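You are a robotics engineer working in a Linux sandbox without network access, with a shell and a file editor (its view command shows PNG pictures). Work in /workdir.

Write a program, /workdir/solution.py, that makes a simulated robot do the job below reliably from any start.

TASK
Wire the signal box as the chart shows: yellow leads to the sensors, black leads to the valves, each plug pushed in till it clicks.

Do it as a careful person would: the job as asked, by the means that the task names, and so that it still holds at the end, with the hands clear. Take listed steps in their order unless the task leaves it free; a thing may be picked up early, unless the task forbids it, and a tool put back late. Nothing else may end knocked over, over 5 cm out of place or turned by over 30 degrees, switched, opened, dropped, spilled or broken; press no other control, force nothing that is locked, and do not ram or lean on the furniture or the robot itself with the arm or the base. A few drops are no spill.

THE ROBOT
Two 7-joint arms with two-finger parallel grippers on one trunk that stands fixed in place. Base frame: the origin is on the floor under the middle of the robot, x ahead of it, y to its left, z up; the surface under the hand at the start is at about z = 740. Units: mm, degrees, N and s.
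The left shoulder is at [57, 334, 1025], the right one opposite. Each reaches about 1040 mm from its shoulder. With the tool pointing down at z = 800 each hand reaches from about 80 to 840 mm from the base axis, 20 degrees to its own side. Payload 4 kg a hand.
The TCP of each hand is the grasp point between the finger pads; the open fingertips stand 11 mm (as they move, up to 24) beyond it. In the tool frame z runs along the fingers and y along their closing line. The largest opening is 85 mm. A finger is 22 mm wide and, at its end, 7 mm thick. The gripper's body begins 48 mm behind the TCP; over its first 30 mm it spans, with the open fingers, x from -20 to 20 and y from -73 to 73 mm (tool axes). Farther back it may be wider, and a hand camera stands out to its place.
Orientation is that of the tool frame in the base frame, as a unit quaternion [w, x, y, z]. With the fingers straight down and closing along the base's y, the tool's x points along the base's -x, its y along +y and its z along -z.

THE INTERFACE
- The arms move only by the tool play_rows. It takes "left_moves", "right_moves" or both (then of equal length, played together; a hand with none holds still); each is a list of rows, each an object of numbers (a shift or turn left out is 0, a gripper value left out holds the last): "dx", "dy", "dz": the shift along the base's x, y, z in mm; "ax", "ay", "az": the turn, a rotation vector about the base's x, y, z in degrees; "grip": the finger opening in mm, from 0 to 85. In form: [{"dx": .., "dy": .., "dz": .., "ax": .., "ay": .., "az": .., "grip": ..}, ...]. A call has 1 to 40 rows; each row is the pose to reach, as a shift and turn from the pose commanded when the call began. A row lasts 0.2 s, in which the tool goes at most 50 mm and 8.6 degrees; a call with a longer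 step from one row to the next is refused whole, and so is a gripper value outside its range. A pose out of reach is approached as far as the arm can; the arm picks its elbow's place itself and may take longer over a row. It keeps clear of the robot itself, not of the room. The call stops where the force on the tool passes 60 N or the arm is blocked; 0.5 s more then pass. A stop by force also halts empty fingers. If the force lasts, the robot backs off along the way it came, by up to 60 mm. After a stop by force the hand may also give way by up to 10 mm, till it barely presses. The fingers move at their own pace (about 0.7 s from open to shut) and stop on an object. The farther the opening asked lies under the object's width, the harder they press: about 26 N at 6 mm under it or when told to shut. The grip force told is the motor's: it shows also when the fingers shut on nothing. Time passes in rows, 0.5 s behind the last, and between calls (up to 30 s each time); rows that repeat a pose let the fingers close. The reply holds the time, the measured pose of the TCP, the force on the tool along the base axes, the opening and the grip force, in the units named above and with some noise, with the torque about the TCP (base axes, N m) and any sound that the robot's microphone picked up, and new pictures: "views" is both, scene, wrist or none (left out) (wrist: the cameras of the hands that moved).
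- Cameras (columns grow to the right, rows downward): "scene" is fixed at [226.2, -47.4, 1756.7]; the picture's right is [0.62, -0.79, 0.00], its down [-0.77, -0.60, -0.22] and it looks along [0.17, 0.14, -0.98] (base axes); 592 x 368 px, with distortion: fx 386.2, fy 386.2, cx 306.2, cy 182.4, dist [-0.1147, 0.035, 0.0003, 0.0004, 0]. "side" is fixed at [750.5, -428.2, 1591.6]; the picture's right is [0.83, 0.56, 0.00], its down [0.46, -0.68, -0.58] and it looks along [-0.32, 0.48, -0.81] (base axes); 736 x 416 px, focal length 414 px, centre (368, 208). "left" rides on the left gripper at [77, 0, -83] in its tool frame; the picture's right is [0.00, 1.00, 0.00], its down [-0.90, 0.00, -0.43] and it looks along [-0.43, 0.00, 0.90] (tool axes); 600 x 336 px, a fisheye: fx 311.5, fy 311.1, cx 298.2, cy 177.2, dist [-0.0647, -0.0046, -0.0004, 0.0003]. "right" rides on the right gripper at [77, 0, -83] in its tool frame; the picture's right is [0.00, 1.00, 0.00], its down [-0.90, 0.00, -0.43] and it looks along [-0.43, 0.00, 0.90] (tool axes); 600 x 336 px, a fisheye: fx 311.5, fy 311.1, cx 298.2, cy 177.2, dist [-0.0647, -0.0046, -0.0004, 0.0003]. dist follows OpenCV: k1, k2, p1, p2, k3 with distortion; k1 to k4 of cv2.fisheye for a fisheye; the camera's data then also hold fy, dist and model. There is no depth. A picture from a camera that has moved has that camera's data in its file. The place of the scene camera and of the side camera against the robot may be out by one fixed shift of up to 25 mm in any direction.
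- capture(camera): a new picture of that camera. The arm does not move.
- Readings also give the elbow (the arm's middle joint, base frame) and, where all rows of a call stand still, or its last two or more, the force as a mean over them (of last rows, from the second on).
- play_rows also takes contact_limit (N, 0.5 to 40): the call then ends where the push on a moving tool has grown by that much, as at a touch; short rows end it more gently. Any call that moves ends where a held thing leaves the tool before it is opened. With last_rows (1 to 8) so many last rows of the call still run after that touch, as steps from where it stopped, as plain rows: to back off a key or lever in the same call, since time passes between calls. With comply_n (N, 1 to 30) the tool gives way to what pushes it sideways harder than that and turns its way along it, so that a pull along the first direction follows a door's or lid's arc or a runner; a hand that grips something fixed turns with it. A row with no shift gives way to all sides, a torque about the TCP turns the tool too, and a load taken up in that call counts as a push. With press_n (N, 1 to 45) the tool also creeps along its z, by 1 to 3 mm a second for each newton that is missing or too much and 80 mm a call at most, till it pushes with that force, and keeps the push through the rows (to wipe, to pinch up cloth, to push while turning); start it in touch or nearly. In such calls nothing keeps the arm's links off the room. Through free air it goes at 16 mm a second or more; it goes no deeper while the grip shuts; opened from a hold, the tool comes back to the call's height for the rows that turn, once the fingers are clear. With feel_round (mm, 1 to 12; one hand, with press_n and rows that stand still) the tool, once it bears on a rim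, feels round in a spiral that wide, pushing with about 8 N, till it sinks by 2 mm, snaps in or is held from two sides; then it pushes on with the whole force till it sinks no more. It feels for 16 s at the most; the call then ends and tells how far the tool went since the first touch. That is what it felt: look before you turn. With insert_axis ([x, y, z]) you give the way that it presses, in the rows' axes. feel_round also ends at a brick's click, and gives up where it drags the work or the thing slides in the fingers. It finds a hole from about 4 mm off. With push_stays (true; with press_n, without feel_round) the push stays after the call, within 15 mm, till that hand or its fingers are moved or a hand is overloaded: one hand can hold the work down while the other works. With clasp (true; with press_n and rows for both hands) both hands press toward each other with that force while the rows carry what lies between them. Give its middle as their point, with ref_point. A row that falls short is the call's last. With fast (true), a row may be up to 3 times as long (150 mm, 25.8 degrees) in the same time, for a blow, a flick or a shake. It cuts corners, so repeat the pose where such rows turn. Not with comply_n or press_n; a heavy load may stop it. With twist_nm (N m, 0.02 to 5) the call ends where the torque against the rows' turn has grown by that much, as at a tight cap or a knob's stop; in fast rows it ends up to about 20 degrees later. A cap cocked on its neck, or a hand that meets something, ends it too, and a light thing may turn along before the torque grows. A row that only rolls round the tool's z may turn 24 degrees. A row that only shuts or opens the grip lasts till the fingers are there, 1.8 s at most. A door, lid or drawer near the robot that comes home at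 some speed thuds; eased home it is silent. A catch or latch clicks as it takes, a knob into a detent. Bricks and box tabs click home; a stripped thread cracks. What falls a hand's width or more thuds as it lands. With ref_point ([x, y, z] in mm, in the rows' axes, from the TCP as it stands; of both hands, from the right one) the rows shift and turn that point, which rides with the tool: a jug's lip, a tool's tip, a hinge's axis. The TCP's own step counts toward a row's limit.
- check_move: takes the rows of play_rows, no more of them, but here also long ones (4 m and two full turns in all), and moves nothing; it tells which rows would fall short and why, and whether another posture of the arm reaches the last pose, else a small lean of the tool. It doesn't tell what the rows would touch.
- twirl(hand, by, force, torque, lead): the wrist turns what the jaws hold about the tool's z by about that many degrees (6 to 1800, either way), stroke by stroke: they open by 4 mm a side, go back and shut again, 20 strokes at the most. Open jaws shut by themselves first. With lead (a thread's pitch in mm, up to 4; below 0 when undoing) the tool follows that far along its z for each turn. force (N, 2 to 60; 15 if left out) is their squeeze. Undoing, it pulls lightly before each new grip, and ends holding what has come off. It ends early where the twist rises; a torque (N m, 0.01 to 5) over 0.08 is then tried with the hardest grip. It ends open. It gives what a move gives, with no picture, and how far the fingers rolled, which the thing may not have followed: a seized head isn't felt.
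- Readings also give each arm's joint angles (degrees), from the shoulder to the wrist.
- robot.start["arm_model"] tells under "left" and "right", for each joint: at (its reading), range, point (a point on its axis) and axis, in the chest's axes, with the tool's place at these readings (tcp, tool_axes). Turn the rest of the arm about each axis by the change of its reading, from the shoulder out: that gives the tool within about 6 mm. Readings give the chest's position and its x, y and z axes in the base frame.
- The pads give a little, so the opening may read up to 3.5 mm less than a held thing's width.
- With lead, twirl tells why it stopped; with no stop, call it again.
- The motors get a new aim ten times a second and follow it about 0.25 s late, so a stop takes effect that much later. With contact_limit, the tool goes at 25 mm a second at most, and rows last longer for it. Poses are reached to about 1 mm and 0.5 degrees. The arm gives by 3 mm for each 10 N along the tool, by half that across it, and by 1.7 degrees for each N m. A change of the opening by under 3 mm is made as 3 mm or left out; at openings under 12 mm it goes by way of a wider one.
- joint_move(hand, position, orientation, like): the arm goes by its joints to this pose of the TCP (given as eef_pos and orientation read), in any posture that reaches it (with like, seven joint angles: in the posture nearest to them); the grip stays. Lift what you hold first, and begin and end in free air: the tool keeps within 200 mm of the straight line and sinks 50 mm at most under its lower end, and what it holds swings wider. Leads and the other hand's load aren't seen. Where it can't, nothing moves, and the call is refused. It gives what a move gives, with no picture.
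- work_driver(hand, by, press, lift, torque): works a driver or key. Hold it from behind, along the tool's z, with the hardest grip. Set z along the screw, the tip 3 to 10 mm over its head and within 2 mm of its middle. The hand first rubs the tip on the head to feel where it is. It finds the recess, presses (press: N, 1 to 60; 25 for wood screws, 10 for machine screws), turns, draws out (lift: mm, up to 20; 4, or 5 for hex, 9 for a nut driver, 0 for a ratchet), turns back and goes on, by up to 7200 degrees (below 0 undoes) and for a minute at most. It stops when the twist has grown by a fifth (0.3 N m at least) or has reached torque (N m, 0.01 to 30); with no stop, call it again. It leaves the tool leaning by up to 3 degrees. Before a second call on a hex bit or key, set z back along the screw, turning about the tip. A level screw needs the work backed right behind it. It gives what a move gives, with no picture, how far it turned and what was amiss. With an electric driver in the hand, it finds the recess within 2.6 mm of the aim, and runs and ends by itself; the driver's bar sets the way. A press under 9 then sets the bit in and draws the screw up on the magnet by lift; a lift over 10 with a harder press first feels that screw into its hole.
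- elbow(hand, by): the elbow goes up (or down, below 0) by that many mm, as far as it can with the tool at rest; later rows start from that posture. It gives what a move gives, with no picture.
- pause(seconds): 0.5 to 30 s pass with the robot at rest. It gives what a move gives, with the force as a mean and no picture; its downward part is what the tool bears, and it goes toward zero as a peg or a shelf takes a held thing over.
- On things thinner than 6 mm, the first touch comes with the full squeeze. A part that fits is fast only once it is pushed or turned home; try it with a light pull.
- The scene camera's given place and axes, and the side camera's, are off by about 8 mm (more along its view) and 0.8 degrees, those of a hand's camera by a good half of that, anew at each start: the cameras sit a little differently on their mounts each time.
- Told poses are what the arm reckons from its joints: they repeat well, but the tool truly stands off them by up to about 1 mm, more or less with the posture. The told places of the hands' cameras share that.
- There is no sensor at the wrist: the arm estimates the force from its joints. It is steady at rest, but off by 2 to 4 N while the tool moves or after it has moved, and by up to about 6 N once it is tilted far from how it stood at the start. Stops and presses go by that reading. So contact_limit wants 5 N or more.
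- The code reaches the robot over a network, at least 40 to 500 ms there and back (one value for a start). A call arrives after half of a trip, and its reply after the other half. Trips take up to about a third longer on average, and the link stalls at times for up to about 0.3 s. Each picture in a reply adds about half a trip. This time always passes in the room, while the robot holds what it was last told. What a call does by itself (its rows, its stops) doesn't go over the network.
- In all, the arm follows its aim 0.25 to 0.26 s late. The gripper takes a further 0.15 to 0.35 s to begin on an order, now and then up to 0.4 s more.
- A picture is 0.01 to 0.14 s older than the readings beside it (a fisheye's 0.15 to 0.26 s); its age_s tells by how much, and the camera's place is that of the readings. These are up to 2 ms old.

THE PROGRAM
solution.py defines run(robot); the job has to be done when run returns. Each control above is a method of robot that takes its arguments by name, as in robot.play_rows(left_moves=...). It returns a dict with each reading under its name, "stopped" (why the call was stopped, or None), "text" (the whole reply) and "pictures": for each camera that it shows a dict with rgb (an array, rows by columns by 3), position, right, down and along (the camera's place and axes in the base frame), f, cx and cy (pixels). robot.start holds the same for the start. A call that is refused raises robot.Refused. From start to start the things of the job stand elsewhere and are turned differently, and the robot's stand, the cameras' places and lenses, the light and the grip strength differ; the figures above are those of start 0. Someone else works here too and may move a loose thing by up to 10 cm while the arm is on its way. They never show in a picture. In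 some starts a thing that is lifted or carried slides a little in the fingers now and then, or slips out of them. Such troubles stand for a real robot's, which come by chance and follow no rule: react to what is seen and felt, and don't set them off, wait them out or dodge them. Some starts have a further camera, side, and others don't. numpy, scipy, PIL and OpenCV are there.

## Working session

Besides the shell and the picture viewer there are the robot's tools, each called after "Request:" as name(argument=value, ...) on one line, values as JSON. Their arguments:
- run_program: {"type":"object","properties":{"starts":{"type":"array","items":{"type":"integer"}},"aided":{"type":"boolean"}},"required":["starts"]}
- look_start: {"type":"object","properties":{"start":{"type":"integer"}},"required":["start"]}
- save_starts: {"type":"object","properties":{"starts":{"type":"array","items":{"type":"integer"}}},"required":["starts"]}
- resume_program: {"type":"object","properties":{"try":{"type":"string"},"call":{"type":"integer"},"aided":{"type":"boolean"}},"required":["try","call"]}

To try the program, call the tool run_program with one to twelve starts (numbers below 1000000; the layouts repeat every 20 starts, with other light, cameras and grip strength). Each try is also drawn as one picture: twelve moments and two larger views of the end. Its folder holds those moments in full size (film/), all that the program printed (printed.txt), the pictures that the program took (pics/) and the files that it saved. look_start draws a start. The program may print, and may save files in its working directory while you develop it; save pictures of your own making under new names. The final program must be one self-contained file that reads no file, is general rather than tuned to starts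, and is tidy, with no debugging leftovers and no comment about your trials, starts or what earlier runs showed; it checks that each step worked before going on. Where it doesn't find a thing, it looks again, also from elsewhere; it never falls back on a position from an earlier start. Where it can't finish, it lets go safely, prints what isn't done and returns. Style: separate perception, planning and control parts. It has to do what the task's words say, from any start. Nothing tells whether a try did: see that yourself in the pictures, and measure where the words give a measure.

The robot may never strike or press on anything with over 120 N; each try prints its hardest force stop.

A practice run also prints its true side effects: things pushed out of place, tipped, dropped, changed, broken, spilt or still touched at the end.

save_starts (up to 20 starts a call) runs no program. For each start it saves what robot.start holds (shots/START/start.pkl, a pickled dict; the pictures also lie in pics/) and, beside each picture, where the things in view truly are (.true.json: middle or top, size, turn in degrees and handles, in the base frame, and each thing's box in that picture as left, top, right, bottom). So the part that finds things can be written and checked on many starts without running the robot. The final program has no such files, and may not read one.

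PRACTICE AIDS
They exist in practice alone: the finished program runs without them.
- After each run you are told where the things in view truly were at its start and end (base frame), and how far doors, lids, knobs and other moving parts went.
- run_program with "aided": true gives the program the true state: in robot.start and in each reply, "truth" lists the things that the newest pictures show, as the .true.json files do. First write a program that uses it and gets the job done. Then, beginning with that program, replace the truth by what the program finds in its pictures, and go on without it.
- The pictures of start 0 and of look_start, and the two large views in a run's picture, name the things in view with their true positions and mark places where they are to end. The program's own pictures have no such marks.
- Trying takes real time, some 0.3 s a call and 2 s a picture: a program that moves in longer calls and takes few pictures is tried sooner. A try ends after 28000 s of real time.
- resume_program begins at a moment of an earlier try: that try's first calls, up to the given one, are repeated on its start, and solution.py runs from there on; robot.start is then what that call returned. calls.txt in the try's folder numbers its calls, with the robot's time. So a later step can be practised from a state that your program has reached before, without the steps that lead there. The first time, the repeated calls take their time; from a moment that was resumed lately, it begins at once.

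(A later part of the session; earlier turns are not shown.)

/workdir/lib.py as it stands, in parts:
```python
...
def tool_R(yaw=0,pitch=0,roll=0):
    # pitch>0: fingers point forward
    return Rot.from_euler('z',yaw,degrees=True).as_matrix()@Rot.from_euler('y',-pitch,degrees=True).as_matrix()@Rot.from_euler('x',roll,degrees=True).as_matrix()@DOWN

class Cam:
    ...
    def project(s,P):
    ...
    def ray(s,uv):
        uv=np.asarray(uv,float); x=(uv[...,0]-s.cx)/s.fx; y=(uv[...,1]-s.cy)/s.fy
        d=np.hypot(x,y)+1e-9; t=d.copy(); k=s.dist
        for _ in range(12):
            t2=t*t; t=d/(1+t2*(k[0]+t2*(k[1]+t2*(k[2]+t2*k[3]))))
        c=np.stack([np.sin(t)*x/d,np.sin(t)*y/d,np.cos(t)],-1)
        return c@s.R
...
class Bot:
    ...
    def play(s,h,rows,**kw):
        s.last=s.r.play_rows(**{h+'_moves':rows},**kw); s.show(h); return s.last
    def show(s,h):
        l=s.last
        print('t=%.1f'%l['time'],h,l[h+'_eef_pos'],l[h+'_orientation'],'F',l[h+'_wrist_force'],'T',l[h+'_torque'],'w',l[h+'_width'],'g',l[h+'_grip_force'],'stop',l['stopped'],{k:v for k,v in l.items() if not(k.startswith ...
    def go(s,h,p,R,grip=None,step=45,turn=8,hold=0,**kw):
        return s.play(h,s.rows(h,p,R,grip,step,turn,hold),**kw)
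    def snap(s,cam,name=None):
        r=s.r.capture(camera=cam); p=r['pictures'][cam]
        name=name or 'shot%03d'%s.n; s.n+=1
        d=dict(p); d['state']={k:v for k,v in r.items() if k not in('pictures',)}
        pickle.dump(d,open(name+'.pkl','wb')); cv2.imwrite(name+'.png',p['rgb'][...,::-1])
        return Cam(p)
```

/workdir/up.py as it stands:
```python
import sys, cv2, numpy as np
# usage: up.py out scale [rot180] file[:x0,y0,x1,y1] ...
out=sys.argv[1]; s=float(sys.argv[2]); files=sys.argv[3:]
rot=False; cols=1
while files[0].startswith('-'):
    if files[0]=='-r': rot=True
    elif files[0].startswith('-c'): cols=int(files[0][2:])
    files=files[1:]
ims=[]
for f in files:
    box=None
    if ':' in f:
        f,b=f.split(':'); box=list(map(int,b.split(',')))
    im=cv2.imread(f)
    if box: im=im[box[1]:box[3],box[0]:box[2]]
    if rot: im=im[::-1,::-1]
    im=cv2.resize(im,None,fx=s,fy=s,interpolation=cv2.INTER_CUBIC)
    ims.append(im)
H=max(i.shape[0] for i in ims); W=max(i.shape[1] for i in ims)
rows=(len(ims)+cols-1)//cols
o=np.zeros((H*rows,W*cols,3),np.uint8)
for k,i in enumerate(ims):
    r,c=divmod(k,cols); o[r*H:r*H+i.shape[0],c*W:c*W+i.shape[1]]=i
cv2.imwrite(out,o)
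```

```bash
cd /workdir; ls -R runs/002_start0; cat runs/002_start0/calls.txt; head -5 runs/002_start0/printed.txt; python3 up.py tmp/a.png 1.6 -r -c2 runs/002_start0/shot00[0-5].png
```

```text
runs/002_start0:
calls.txt
film
film.png
pics
printed.txt
shot000.pkl
shot000.png
shot001.pkl
shot001.png
shot002.pkl
shot002.png
shot003.pkl
shot003.png
shot004.pkl
shot004.png
shot005.pkl
shot005.png
solution.py

runs/002_start0/film:
00_0s.png
01_0s.png
02_6s.png
03_6s.png
04_6s.png
05_6s.png
06_12s.png
07_12s.png
08_12s.png
09_12s.png
10_14s.png
11_14s.png

runs/002_start0/pics:
000_left.json
000_left.png
000_right.json
000_right.png
000_scene.json
000_scene.png
000_side.json
000_side.png
003_left.json
003_left.png
006_left.json
006_left.png
008_left.json
008_left.png
010_left.json
010_left.png
013_left.json
013_left.png
015_left.json
015_left.png
1 1.8 s play_rows
2 3.8 s play_rows
3 3.9 s capture
4 5.8 s play_rows
5 5.9 s capture
6 8.0 s play_rows
7 8.1 s capture
8 9.7 s play_rows
9 9.8 s capture
10 11.6 s play_rows
11 11.7 s capture
12 13.4 s play_rows
13 13.5 s capture
/workdir/runs/002_start0
t=1.8 right [449.6, -400.4, 1050.5] [0.001, 0.0, 1.0, 0.001] F [-1.6, 0.4, 0.0] T [0.06, -0.3, 0.19] w 85.2 g 0.1 stop None {"right joints allow a turn about the tool's z of": [360.0, -50.0]}
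time: 1.8
left_eef_pos: [407.2, 213.1, 1116.9]
left_orientation: [0.001, 0.0, 1.0, 0.0]
```

View /workdir/tmp/a.png

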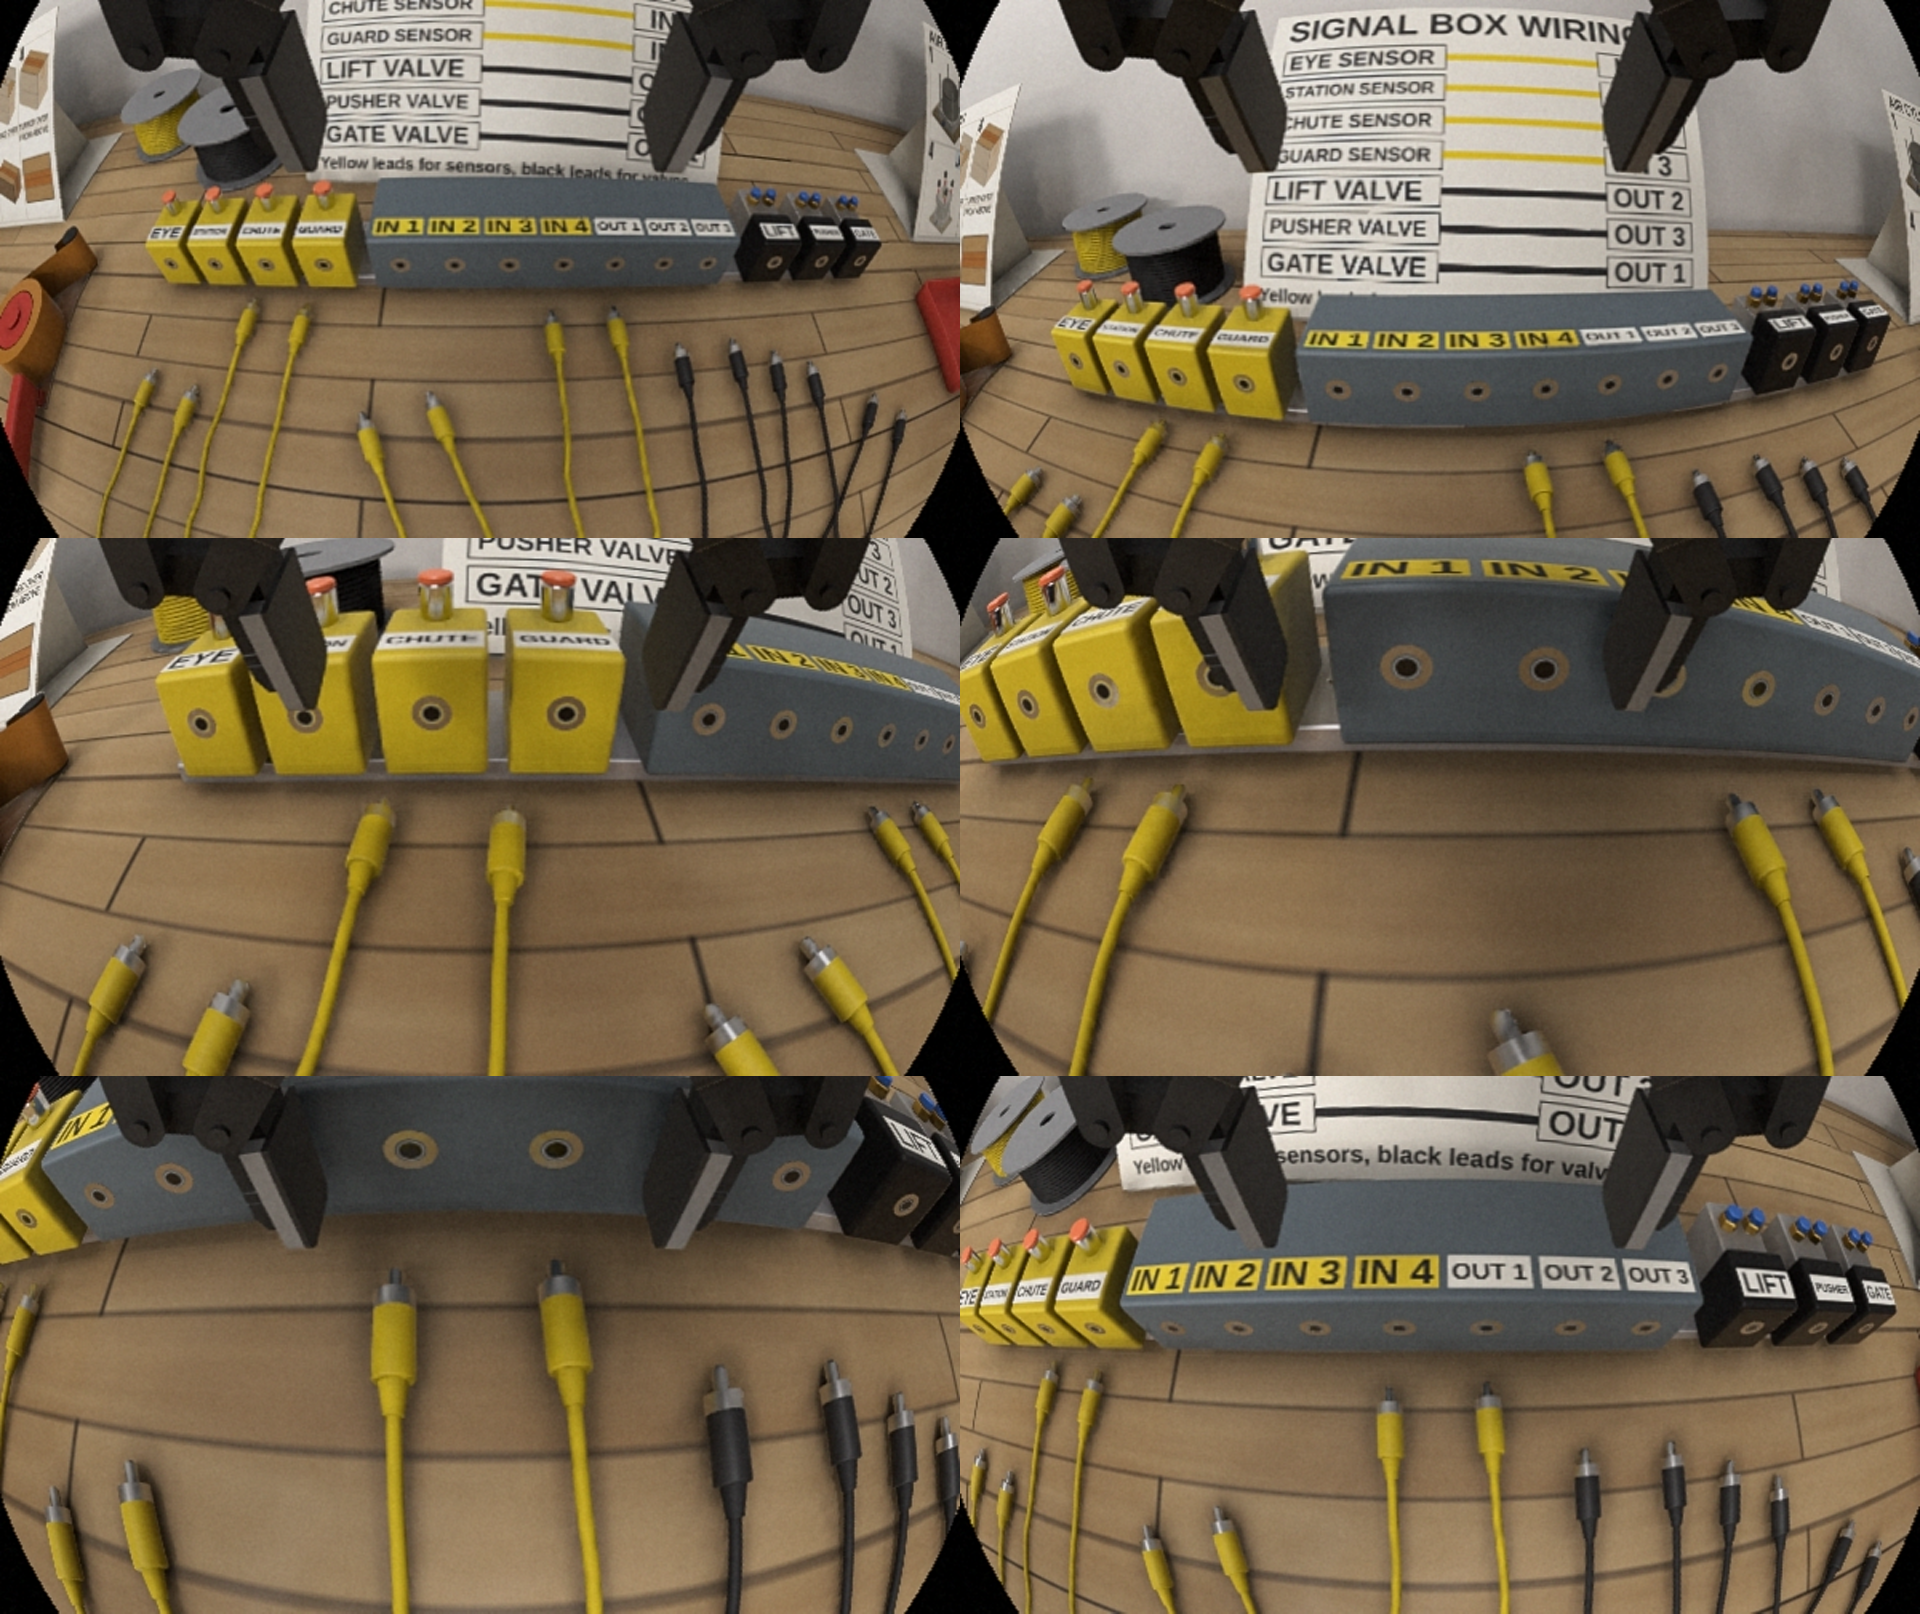

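View /workdir/runs/002_start0/film.png

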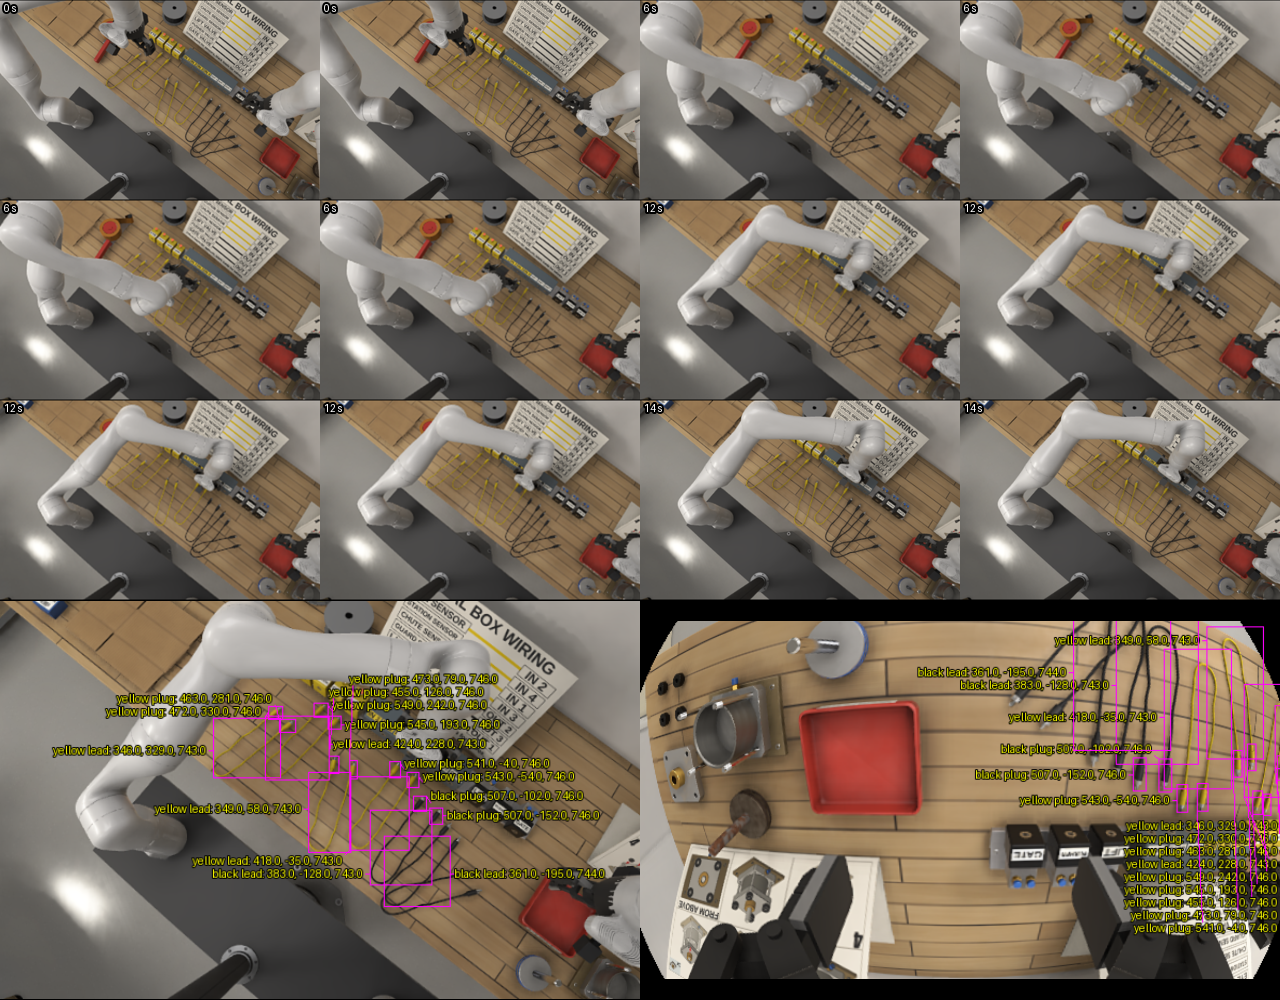

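```bash
cd /workdir; cat > meas.py <<'EOF'
from lib import *
cams=[Cam(pickle.load(open(f'runs/002_start0/shot00{i}.pkl','rb'))) for i in range(6)]
def unrot(x,y,k):  # from montage
    r,c=divmod(k,2); x-=c*960; y-=r*538
    return np.array([599-((x+.5)/1.6-.5),335-((y+.5)/1.6-.5)])
def tri(obs):
    A=np.zeros((3,3));b=np.zeros(3)
    for k,x,y in obs:
        d=cams[k].ray(unrot(x,y,k)); M=np.eye(3)-np.outer(d,d); A+=M;b+=M@cams[k].pos
    return np.linalg.solve(A,b)
print('IN1',tri([(0,400,265),(1,1338,390),(2,709,720),(3,1406,667),(4,97,1195),(5,1172,1328)]))
print('IN2',tri([(0,454,265),(1,1406,392),(2,783,724),(3,1544,668),(4,173,1178),(5,1238,1328)]))
print('IN4',tri([(0,563,265),(1,1545,388),(2,885,734),(3,1758,688),(4,409,1149),(5,1400,1328)]))
print('OUT3',tri([(0,707,263),(1,1717,372),(4,791,1176),(5,1645,1328)]))
print('EYE',tri([(0,171,265),(1,1076,361),(2,201,723),(3,976,716)]))
print('CHUTE',tri([(0,267,265),(1,1177,377),(2,431,713),(3,1102,690),(5,1045,1328)]))
print('GUARD',tri([(0,324,265),(1,1243,383),(2,566,713),(4,26,1218),(5,1094,1328)]))
print('LIFT',tri([(0,774,262),(1,1790,361),(4,906,1201),(5,1751,1328)]))
print('GATE',tri([(0,861,260),(1,1872,343),(5,1865,1328)]))
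print('box top left',tri([(0,372,238),(1,1301,351),(3,1325,588),(5,1122,1298)]))
EOF
python3 meas.py
```

```text
IN1 [583.1697997  108.73336344 780.27059603]
IN2 [583.68793173  69.0123352  779.89640528]
IN4 [584.60307453 -10.88037098 779.36058835]
OUT3 [ 581.07558494 -127.88416832  783.08134921]
EYE [580.6511024  314.75749942 782.1418197 ]
CHUTE [582.24190439 217.17436559 781.17627506]
GUARD [583.13382895 168.16028471 780.47893778]
LIFT [ 581.4774253  -196.74824719  783.11352287]
GATE [ 580.97112306 -313.52616681  784.24311929]
box top left [587.11827522 128.30989176 805.05605056]
```

```bash
cd /workdir; cat > meas2.py <<'EOF'
from lib import *
cams=[Cam(pickle.load(open(f'runs/002_start0/shot00{i}.pkl','rb'))) for i in range(6)]
def rect(cam,o,u,v,w,h,s):
    a,b=np.meshgrid(np.arange(w*s)/s,np.arange(h*s)/s)
    P=np.array(o)+a[...,None]*np.array(u)+b[...,None]*np.array(v)
    uv=cam.project(P).astype(np.float32)
    im=cv2.remap(cam.rgb[...,::-1].copy(),uv[...,0],uv[...,1],cv2.INTER_CUBIC)
    for k in range(0,w,10): cv2.line(im,(k*s,0),(k*s,10),(0,0,255),1)
    for k in range(0,h,10): cv2.line(im,(0,k*s),(10,k*s),(0,0,255),1)
    return im
a=rect(cams[4],[580,20,746.5],[0,-1,0],[-1,0,0],100,80,10)
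b=rect(cams[3],[583,135,815],[0,-1,0],[0,0,-1],100,80,10)
cv2.imwrite('tmp/a.png',np.hstack([a,b]))
EOF
python3 meas2.py
```

```text
(no output)
```

View /workdir/tmp/a.png

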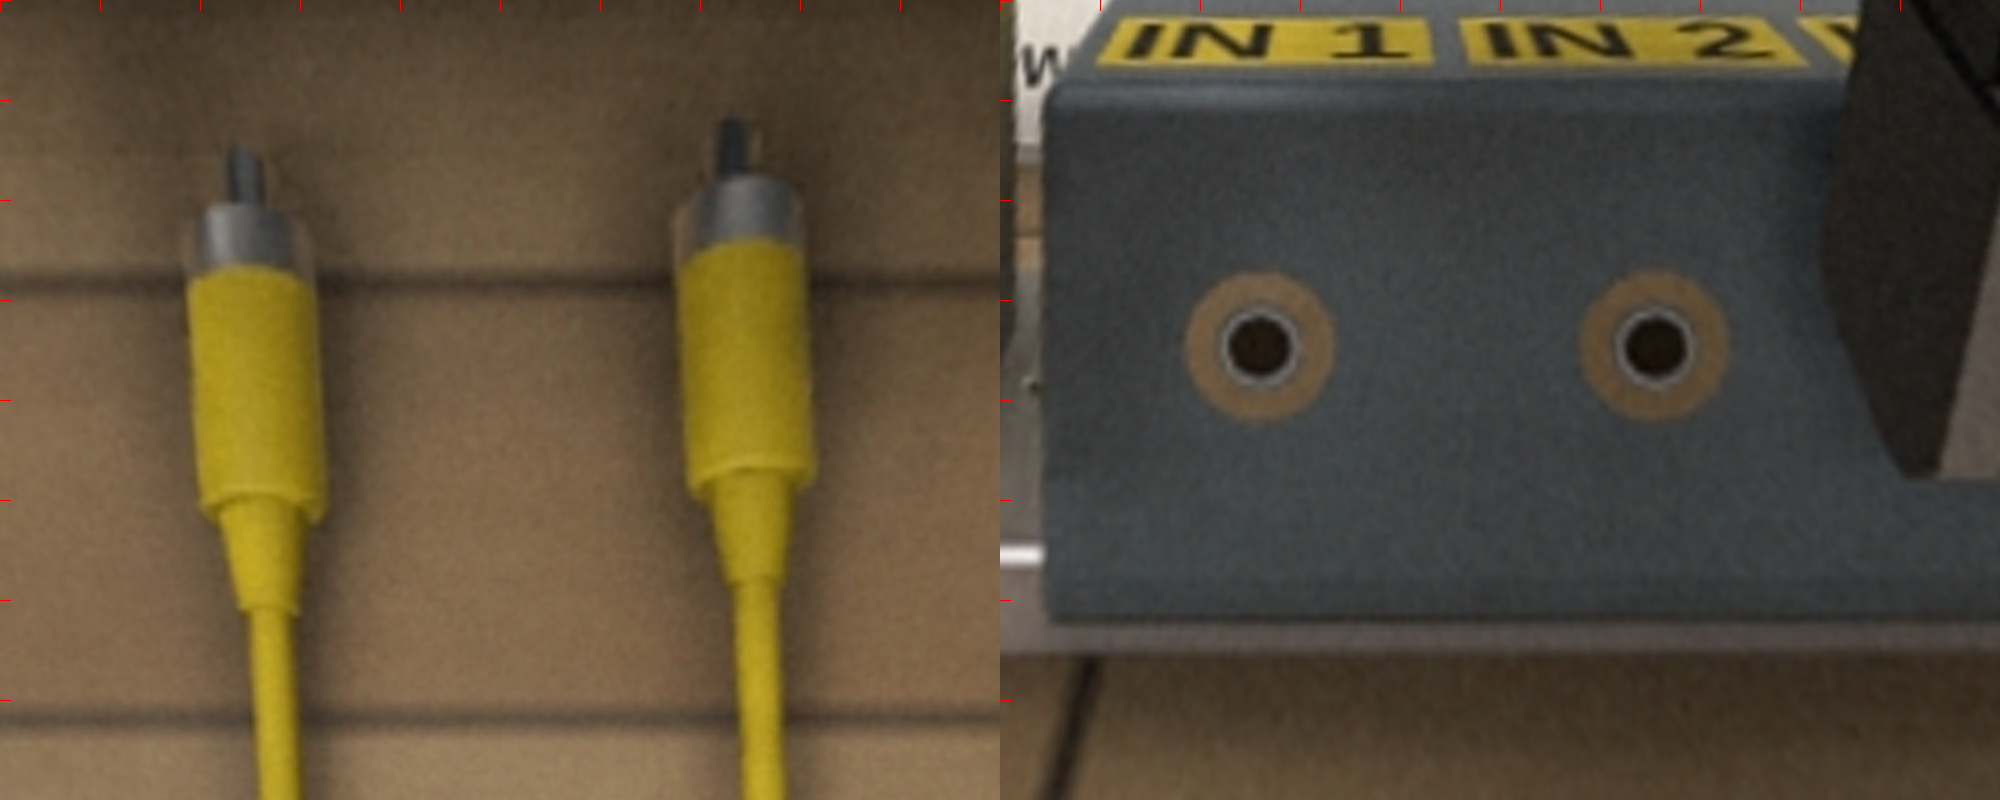

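```bash
cd /workdir; cat > solution.py <<'EOF'
import sys; sys.path.insert(0,'/workdir')
from lib import *
def run(robot):
    b=Bot(robot)
    b.go('right',[450,-400,1050],tool_R())
    h='left'
    b.go(h,[500,30,800],tool_R(3),grip=12,hold=2); b.snap(h)
    b.go(h,[500,30,755],tool_R(3),step=4,contact_limit=6)
    b.go(h,[538.5,-4,800],tool_R(3),grip=30,hold=2); b.snap(h)
    b.go(h,[538.5,-4,765.5],tool_R(3),step=15,hold=2); b.snap(h)
    b.play(h,[dict(grip=0)]); b.snap(h)
    b.go(h,[538.5,-4,800],tool_R(3),step=15,hold=2); b.snap(h)
    b.go(h,[584-26.5-10,-11,799],tool_R(0),step=15,hold=2); b.snap(h); b.snap('side')
    b.go(h,[584-26.5-3,-11,799],tool_R(0),step=15,hold=2); b.snap(h)
    for k in range(8):
        b.go(h,[584-26.5+2*k,-11,799],tool_R(0),step=15,hold=2); b.snap(h)
        if b.last[h+'_wrist_force'][0]<-25: break
    print(b.last['text'])
EOF
```

```text
(no output)
```

Request:
run_program(starts=[0], aided=true)

```text
start 0: the program ran to its end; ended at 23 s after 27 calls; force stops 0; side effects: wr plug3a is still touched; picture: runs/003_start0/film.png
truly, at the start (base frame, mm): yellow lead middle [346.0, 329.0, 743.0]; yellow plug middle [472.0, 330.0, 746.0], turned -101.0 degrees; yellow plug middle [463.0, 281.0, 746.0], turned -101.0 degrees; yellow lead middle [424.0, 228.0, 743.0]; yellow plug middle [549.0, 242.0, 746.0], turned -95.0 degrees; yellow plug middle [545.0, 193.0, 746.0], turned -95.0 degrees; yellow lead middle [349.0, 58.0, 743.0]; yellow plug middle [455.0, 126.0, 746.0], turned -69.0 degrees; yellow plug middle [473.0, 79.0, 746.0], turned -69.0 degrees; yellow lead middle [418.0, -35.0, 743.0]; yellow plug middle [541.0, -4.0, 746.0], turned -87.0 degrees; yellow plug middle [543.0,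 -54.0, 746.0], turned -87.0 degrees; black lead middle [383.0, -128.0, 743.0]; black plug middle [507.0, -102.0, 746.0], turned -90.0 degrees; black plug middle [507.0, -152.0, 746.0], turned -90.0 degrees; black lead middle [361.0, -195.0, 744.0]
truly, at the end (base frame, mm): yellow lead middle [346.0, 329.0, 743.0]; yellow plug middle [472.0, 330.0, 746.0], turned -101.0 degrees; yellow plug middle [463.0, 281.0, 746.0], turned -101.0 degrees; yellow lead middle [424.0, 228.0, 743.0]; yellow plug middle [549.0, 242.0, 746.0], turned -95.0 degrees; yellow plug middle [545.0, 193.0, 746.0], turned -95.0 degrees; yellow lead middle [349.0, 58.0, 743.0]; yellow plug middle [455.0, 126.0, 746.0], turned -69.0 degrees; yellow plug middle [473.0, 79.0, 746.0], turned -69.0 degrees; yellow lead middle [432.0, -41.0, 749.0]; yellow plug middle [561.0, -10.0, 779.0], turned -91.0 degrees; yellow plug middle [546.0, -96.0, 747.0], turned -98.0 degrees; black lead middle [383.0, -128.0, 743.0]; black plug middle [507.0, -102.0, 747.0], turned -90.0 degrees; black plug middle [507.0, -152.0, 746.0], turned -90.0 degrees; black lead middle [361.0, -195.0, 744.0]
2, 0.18, 0.01] w 12.8 g 26.3 stop None {"left joints allow a turn about the tool's z of": [70.0, -350.0]}
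t=13.5 left [538.5, -3.5, 800.3] [-0.001, -0.024, 1.0, -0.002] F [2.0, 0.0, -0.3] T [0.02, 0.16, -0.13] w 12.8 g 26.3 stop None {"left joints allow a turn about the tool's z of": [70.0, -350.0]}
t=14.8 left [547.7, -11.5, 799.1] [0.0, -0.002, 1.0, 0.004] F [1.5, 1.8, -0.1] T [-0.3, 0.23, -0.07] w 12.8 g 26.0 stop None {"left joints allow a turn about the tool's z of": [70.0, -350.0]}
t=16.4 left [554.7, -10.4, 799.3] [0.0, -0.002, 1.0, -0.002] F [1.0, 1.2, 1.5] T [-0.21, 0.06, -0.09] w 12.8 g 26.2 stop None {"left joints allow a turn about the tool's z of": [60.0, -350.0]}
t=17.7 left [556.3, -11.3, 799.8] [-0.001, 0.003, 1.0, -0.001] F [-4.2, 3.0, 2.8] T [-0.15, -0.24, -0.09] w 12.8 g 25.5 stop None {"left joints allow a turn about the tool's z of": [60.0, -350.0]}
t=19.1 left [556.3, -11.6, 799.8] [0.0, -0.001, 1.0, 0.003] F [-8.7, 4.8, 5.7] T [-0.27, 0.09, -0.06] w 12.8 g 25.8 stop None {"left joints allow a turn about the tool's z of": [60.0, -350.0]}
t=20.5 left [556.5, -11.5, 800.0] [-0.004, 0.002, 1.0, 0.002] F [-16.1, 6.4, 7.1] T [-0.24, 0.12, -0.03] w 12.8 g 25.3 stop None {"left joints allow a turn about the tool's z of": [60.0, -350.0]}
t=21.8 left [561.4, -9.9, 797.1] [-0.004, -0.001, 1.0, 0.001] F [-20.3, 6.7, 6.1] T [0.03, 0.03, 0.05] w 12.8 g 26.2 stop None {"left joints allow a turn about the tool's z of": [60.0, -350.0]}
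t=23.2 left [561.9, -9.8, 797.3] [-0.007, 0.002, 1.0, 0.0] F [-27.8, 11.1, 6.3] T [0.0, 0.08, 0.12] w 12.8 g 25.8 stop None {"left joints allow a turn about the tool's z of": [60.0, -350.0]}
time: 23.2
left_eef_pos: [561.9, -9.8, 797.3]
left_orientation: [-0.007, 0.002, 1.0, 0.0]
left_wrist_force: [-27.8, 11.1, 6.3]
left_mean force: [-27.51, 10.97, 6.21]
left_torque: [0.0, 0.08, 0.12]
left_width: 12.8
left_grip_force: 25.8
left_joint angles: [13.3, 64.1, -49.5, 65.7, 46.2, 69.8, 119.3]
left_elbow: [428.0, 250.8, 1213.0]
right_eef_pos: [449.1, -399.8, 1050.7]
right_orientation: [0.001, 0.0, 1.0, 0.0]
right_wrist_force: [-0.2, 0.0, 1.1]
right_mean force: [-0.25, 0.01, 1.11]
right_torque: [0.11, -0.1, 0.13]
right_width: 85.2
right_grip_force: 0.1
right_joint angles: [-57.9, 27.8, -72.9, 90.0, 26.7, 82.1, 163.1]
right_elbow: [152.8, -497.1, 1400.1]
left joints allow a turn about the tool's z of: [60.0, -350.0]
chest position: [-0.7, 0.0, 1024.8]
chest axes: [[1.0, 0.0, 0.0007], [0.0, 1.0, -0.0002], [-0.0007, 0.0002, 1.0]]
```

```bash
cd /workdir; cut -c1-170 runs/003_start0/printed.txt | head -16; ls runs/003_start0; python3 up.py tmp/a.png 1.5 -r -c2 runs/003_start0/shot00{0,2,3,5,7,8}.png runs/003_start0/shot01{1,2}.png
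```

```text
t=1.4 right [449.3, -400.7, 1050.6] [0.001, 0.0, 1.0, 0.003] F [-1.1, 0.1, -0.2] T [0.1, -0.25, 0.2] w 85.2 g 0.1 stop None {"right joints allow a turn about the tool's z
t=4.2 left [499.2, 30.1, 799.3] [0.0, -0.024, 1.0, 0.0] F [1.1, 1.6, 1.2] T [-0.18, 0.18, 0.06] w 12.1 g 0.1 stop None {"left joints allow a turn about the tool's z of": 
t=7.3 left [500.1, 30.0, 764.6] [-0.001, -0.029, 1.0, 0.0] F [3.4, 1.8, 3.6] T [-0.15, 0.5, 0.08] w 12.1 g 0.0 stop stopped in row 11 (left hand): the force on the tool c
t=8.7 left [538.2, -4.0, 800.0] [0.0, -0.024, 1.0, -0.002] F [2.1, 0.7, 0.5] T [-0.09, 0.4, -0.12] w 29.9 g 0.1 stop None {"left joints allow a turn about the tool's z of
t=10.4 left [538.8, -4.0, 765.0] [0.002, -0.028, 1.0, 0.002] F [0.9, 0.9, 0.9] T [-0.13, 0.17, 0.02] w 29.9 g 0.1 stop None {"left joints allow a turn about the tool's z 
t=11.8 left [538.8, -4.0, 765.0] [0.002, -0.028, 1.0, 0.002] F [0.9, 0.9, 0.9] T [-0.12, 0.18, 0.01] w 12.8 g 26.3 stop None {"left joints allow a turn about the tool's z
t=13.5 left [538.5, -3.5, 800.3] [-0.001, -0.024, 1.0, -0.002] F [2.0, 0.0, -0.3] T [0.02, 0.16, -0.13] w 12.8 g 26.3 stop None {"left joints allow a turn about the tool'
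t=14.8 left [547.7, -11.5, 799.1] [0.0, -0.002, 1.0, 0.004] F [1.5, 1.8, -0.1] T [-0.3, 0.23, -0.07] w 12.8 g 26.0 stop None {"left joints allow a turn about the tool's z
t=16.4 left [554.7, -10.4, 799.3] [0.0, -0.002, 1.0, -0.002] F [1.0, 1.2, 1.5] T [-0.21, 0.06, -0.09] w 12.8 g 26.2 stop None {"left joints allow a turn about the tool's 
t=17.7 left [556.3, -11.3, 799.8] [-0.001, 0.003, 1.0, -0.001] F [-4.2, 3.0, 2.8] T [-0.15, -0.24, -0.09] w 12.8 g 25.5 stop None {"left joints allow a turn about the too
t=19.1 left [556.3, -11.6, 799.8] [0.0, -0.001, 1.0, 0.003] F [-8.7, 4.8, 5.7] T [-0.27, 0.09, -0.06] w 12.8 g 25.8 stop None {"left joints allow a turn about the tool's 
t=20.5 left [556.5, -11.5, 800.0] [-0.004, 0.002, 1.0, 0.002] F [-16.1, 6.4, 7.1] T [-0.24, 0.12, -0.03] w 12.8 g 25.3 stop None {"left joints allow a turn about the tool
t=21.8 left [561.4, -9.9, 797.1] [-0.004, -0.001, 1.0, 0.001] F [-20.3, 6.7, 6.1] T [0.03, 0.03, 0.05] w 12.8 g 26.2 stop None {"left joints allow a turn about the tool's
t=23.2 left [561.9, -9.8, 797.3] [-0.007, 0.002, 1.0, 0.0] F [-27.8, 11.1, 6.3] T [0.0, 0.08, 0.12] w 12.8 g 25.8 stop None {"left joints allow a turn about the tool's z 
time: 23.2
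left_eef_pos: [561.9, -9.8, 797.3]
calls.txt
film
film.png
pics
printed.txt
shot000.pkl
shot000.png
shot001.pkl
shot001.png
shot002.pkl
shot002.png
shot003.pkl
shot003.png
shot004.pkl
shot004.png
shot005.pkl
shot005.png
shot006.pkl
shot006.png
shot007.pkl
shot007.png
shot008.pkl
shot008.png
shot009.pkl
shot009.png
shot010.pkl
shot010.png
shot011.pkl
shot011.png
shot012.pkl
shot012.png
solution.py
```

View /workdir/tmp/a.png

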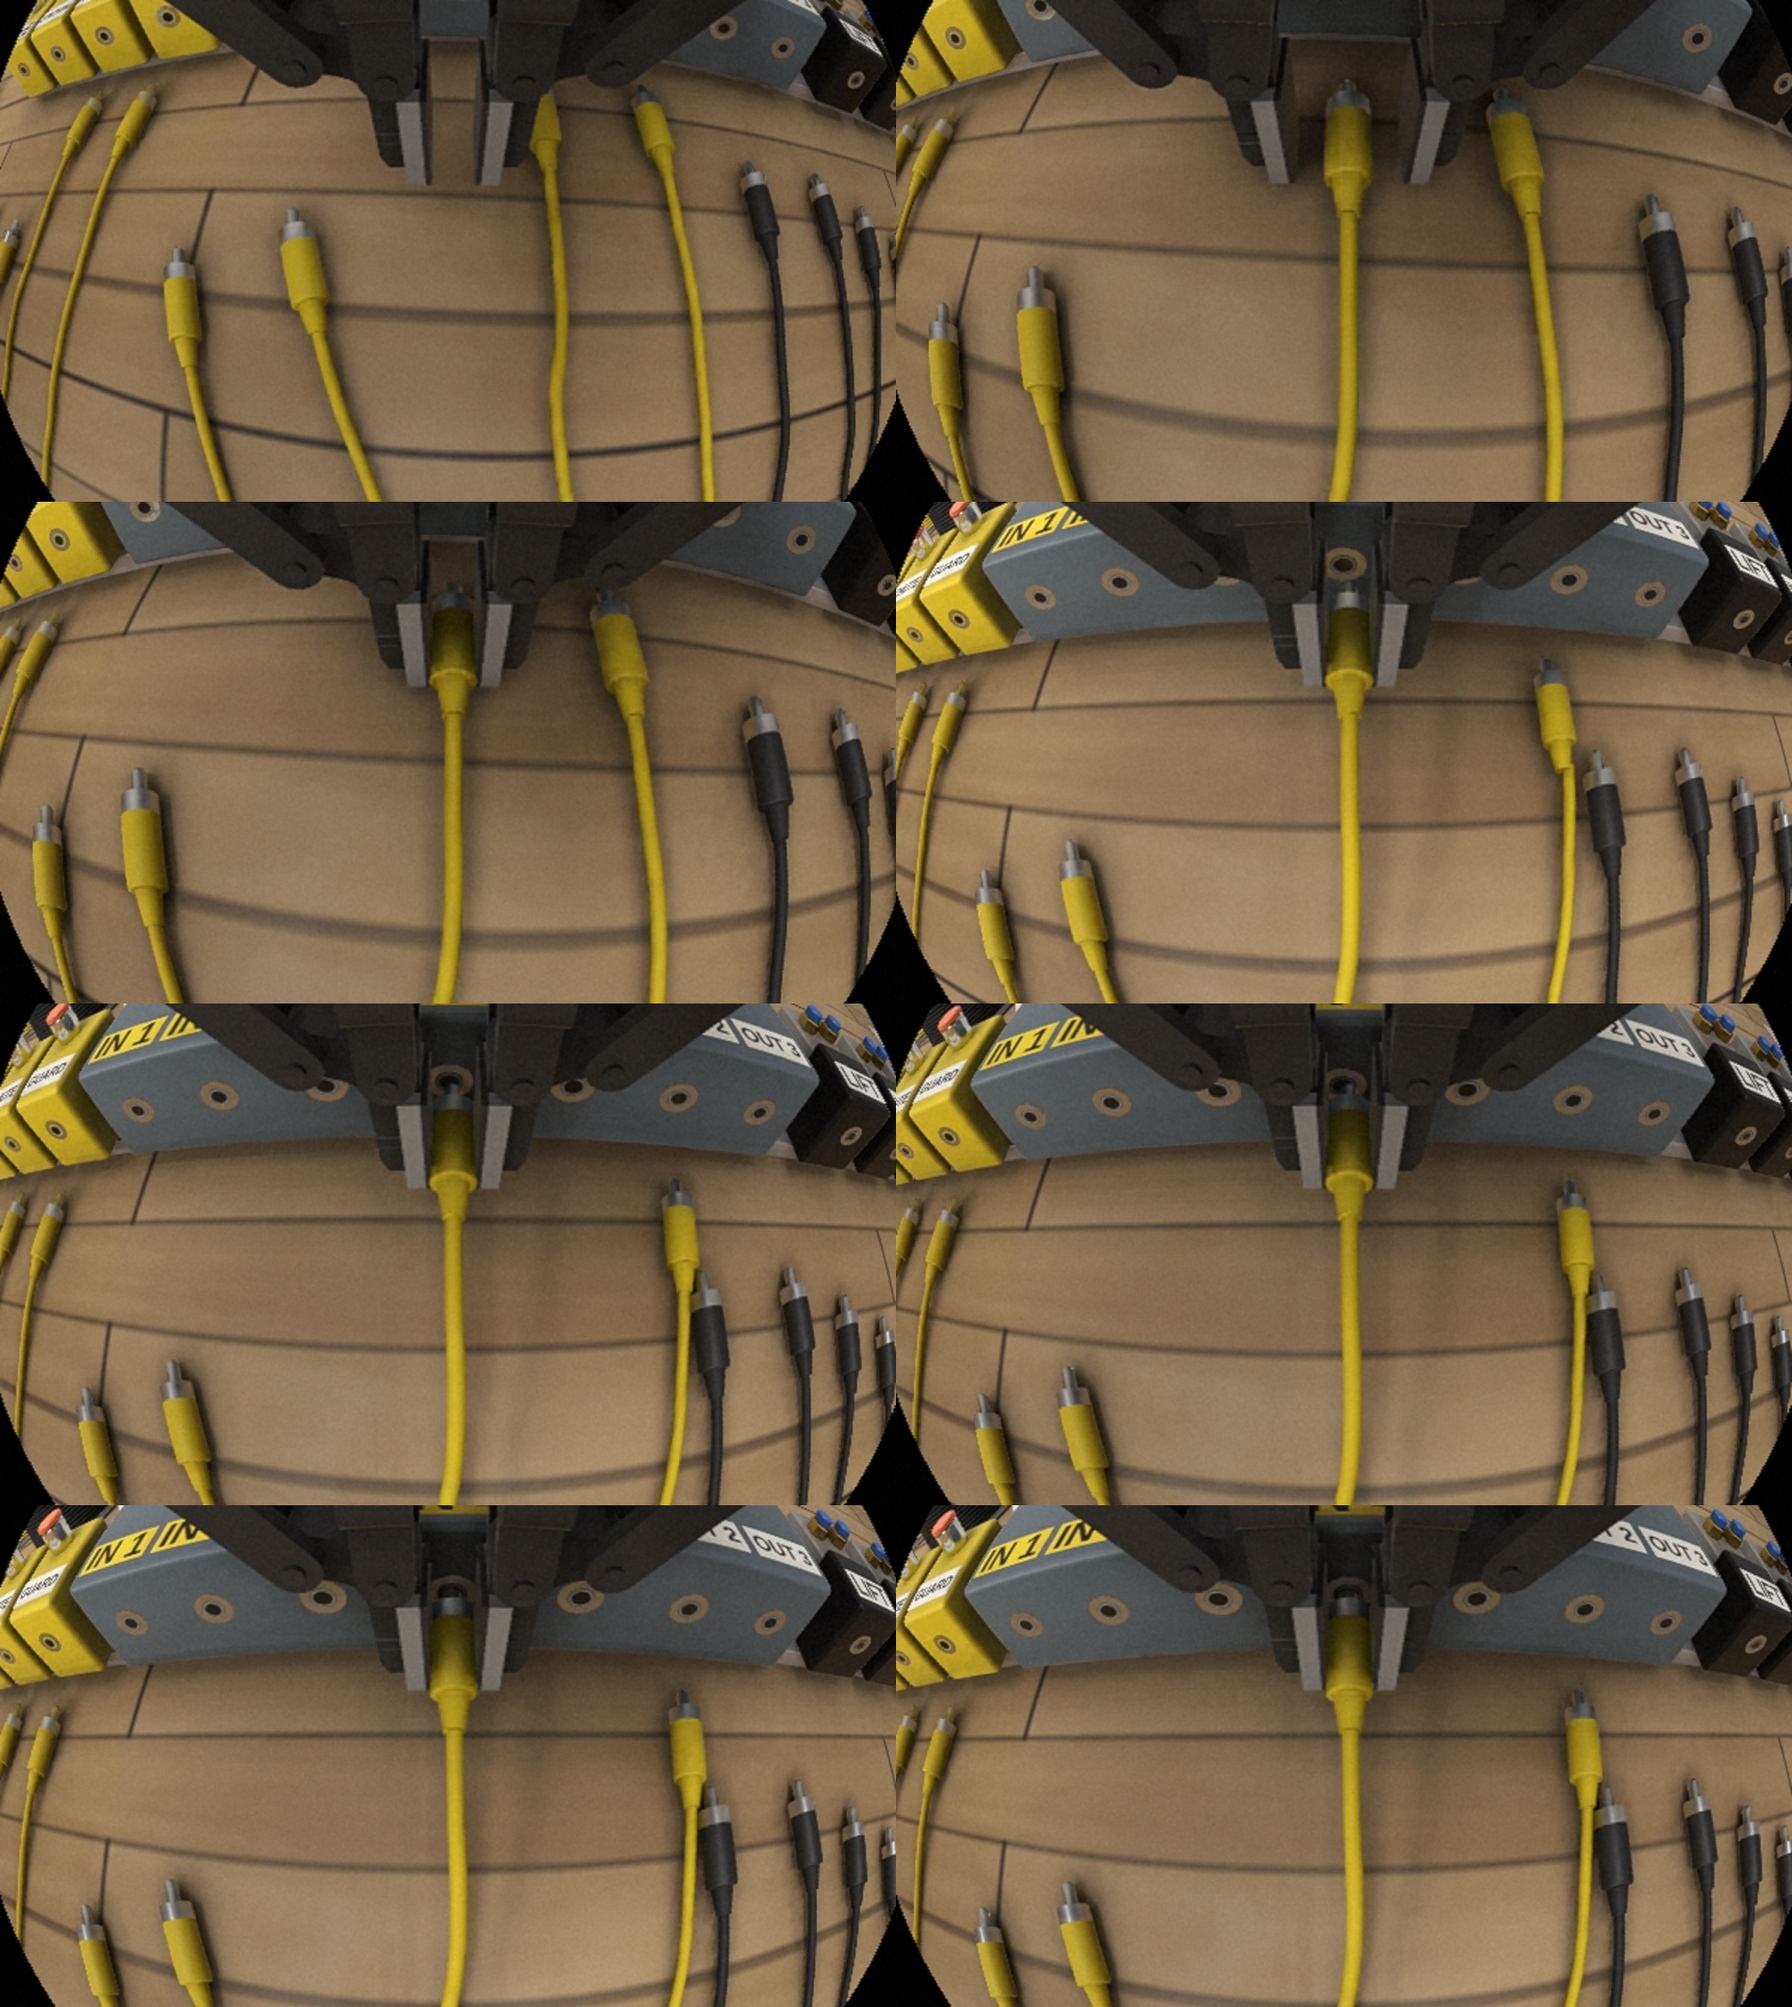

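```bash
cd /workdir; cat runs/003_start0/calls.txt | sed -n 10,20p; sed -i 's/^        print(.t=%.1f.%l\[.time.\].*$/        print("t=%.1f"%l["time"],h[0],l[h+"_eef_pos"],np.round(np.degrees(Rot.from_matrix(quat_R(l[h+"_orientation"])@DOWN.T).as_rotvec()),1),"F",l.get(h+"_mean force",l[h+"_wrist_force"]),"T",l[h+"_torque"],"w",l[h+"_width"],"g",l[h+"_grip_force"],l["stopped"] or "",{k:v for k,v in l.items() if not(k.startswith(("left","right","chest")) or k in("time","text","pictures","stopped","truth"))} or "")/' lib.py
cat > solution.py <<'EOF'
import sys; sys.path.insert(0,'/workdir')
from lib import *
def plug(b):
    r=b.r.capture(camera='left')
    print([ (t['centre'],t.get('yaw'),t.get('tilt'),t.get('foot_top_z')) for t in r['truth'] if 'plug' in t['name'] and t['centre'][2]>760])
def run(robot):
    b=Bot(robot); h='left'
    b.show(h); plug(b)
    b.go(h,[554,-10,798],tool_R(0),hold=2); b.snap(h)
    b.play(h,[{}]*10,press_n=18,feel_round=4,insert_axis=[1,0,0]); print(b.last['text']); b.snap(h); plug(b)
    b.play(h,[{}]*10,press_n=24,insert_axis=[1,0,0]); print(b.last['text']); b.snap(h); plug(b)
    b.play(h,[dict(grip=25)]); b.snap(h); plug(b)
    b.play(h,[dict(dz=20),dict(dz=40),dict(dz=40)]); b.snap(h); plug(b)
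EOF
```

```text
10 11.8 s capture
11 13.5 s play_rows
12 13.6 s capture
13 14.8 s play_rows
14 14.9 s capture
15 15.1 s capture
16 16.4 s play_rows
17 16.5 s capture
18 17.7 s play_rows
19 17.8 s capture
20 19.1 s play_rows
```

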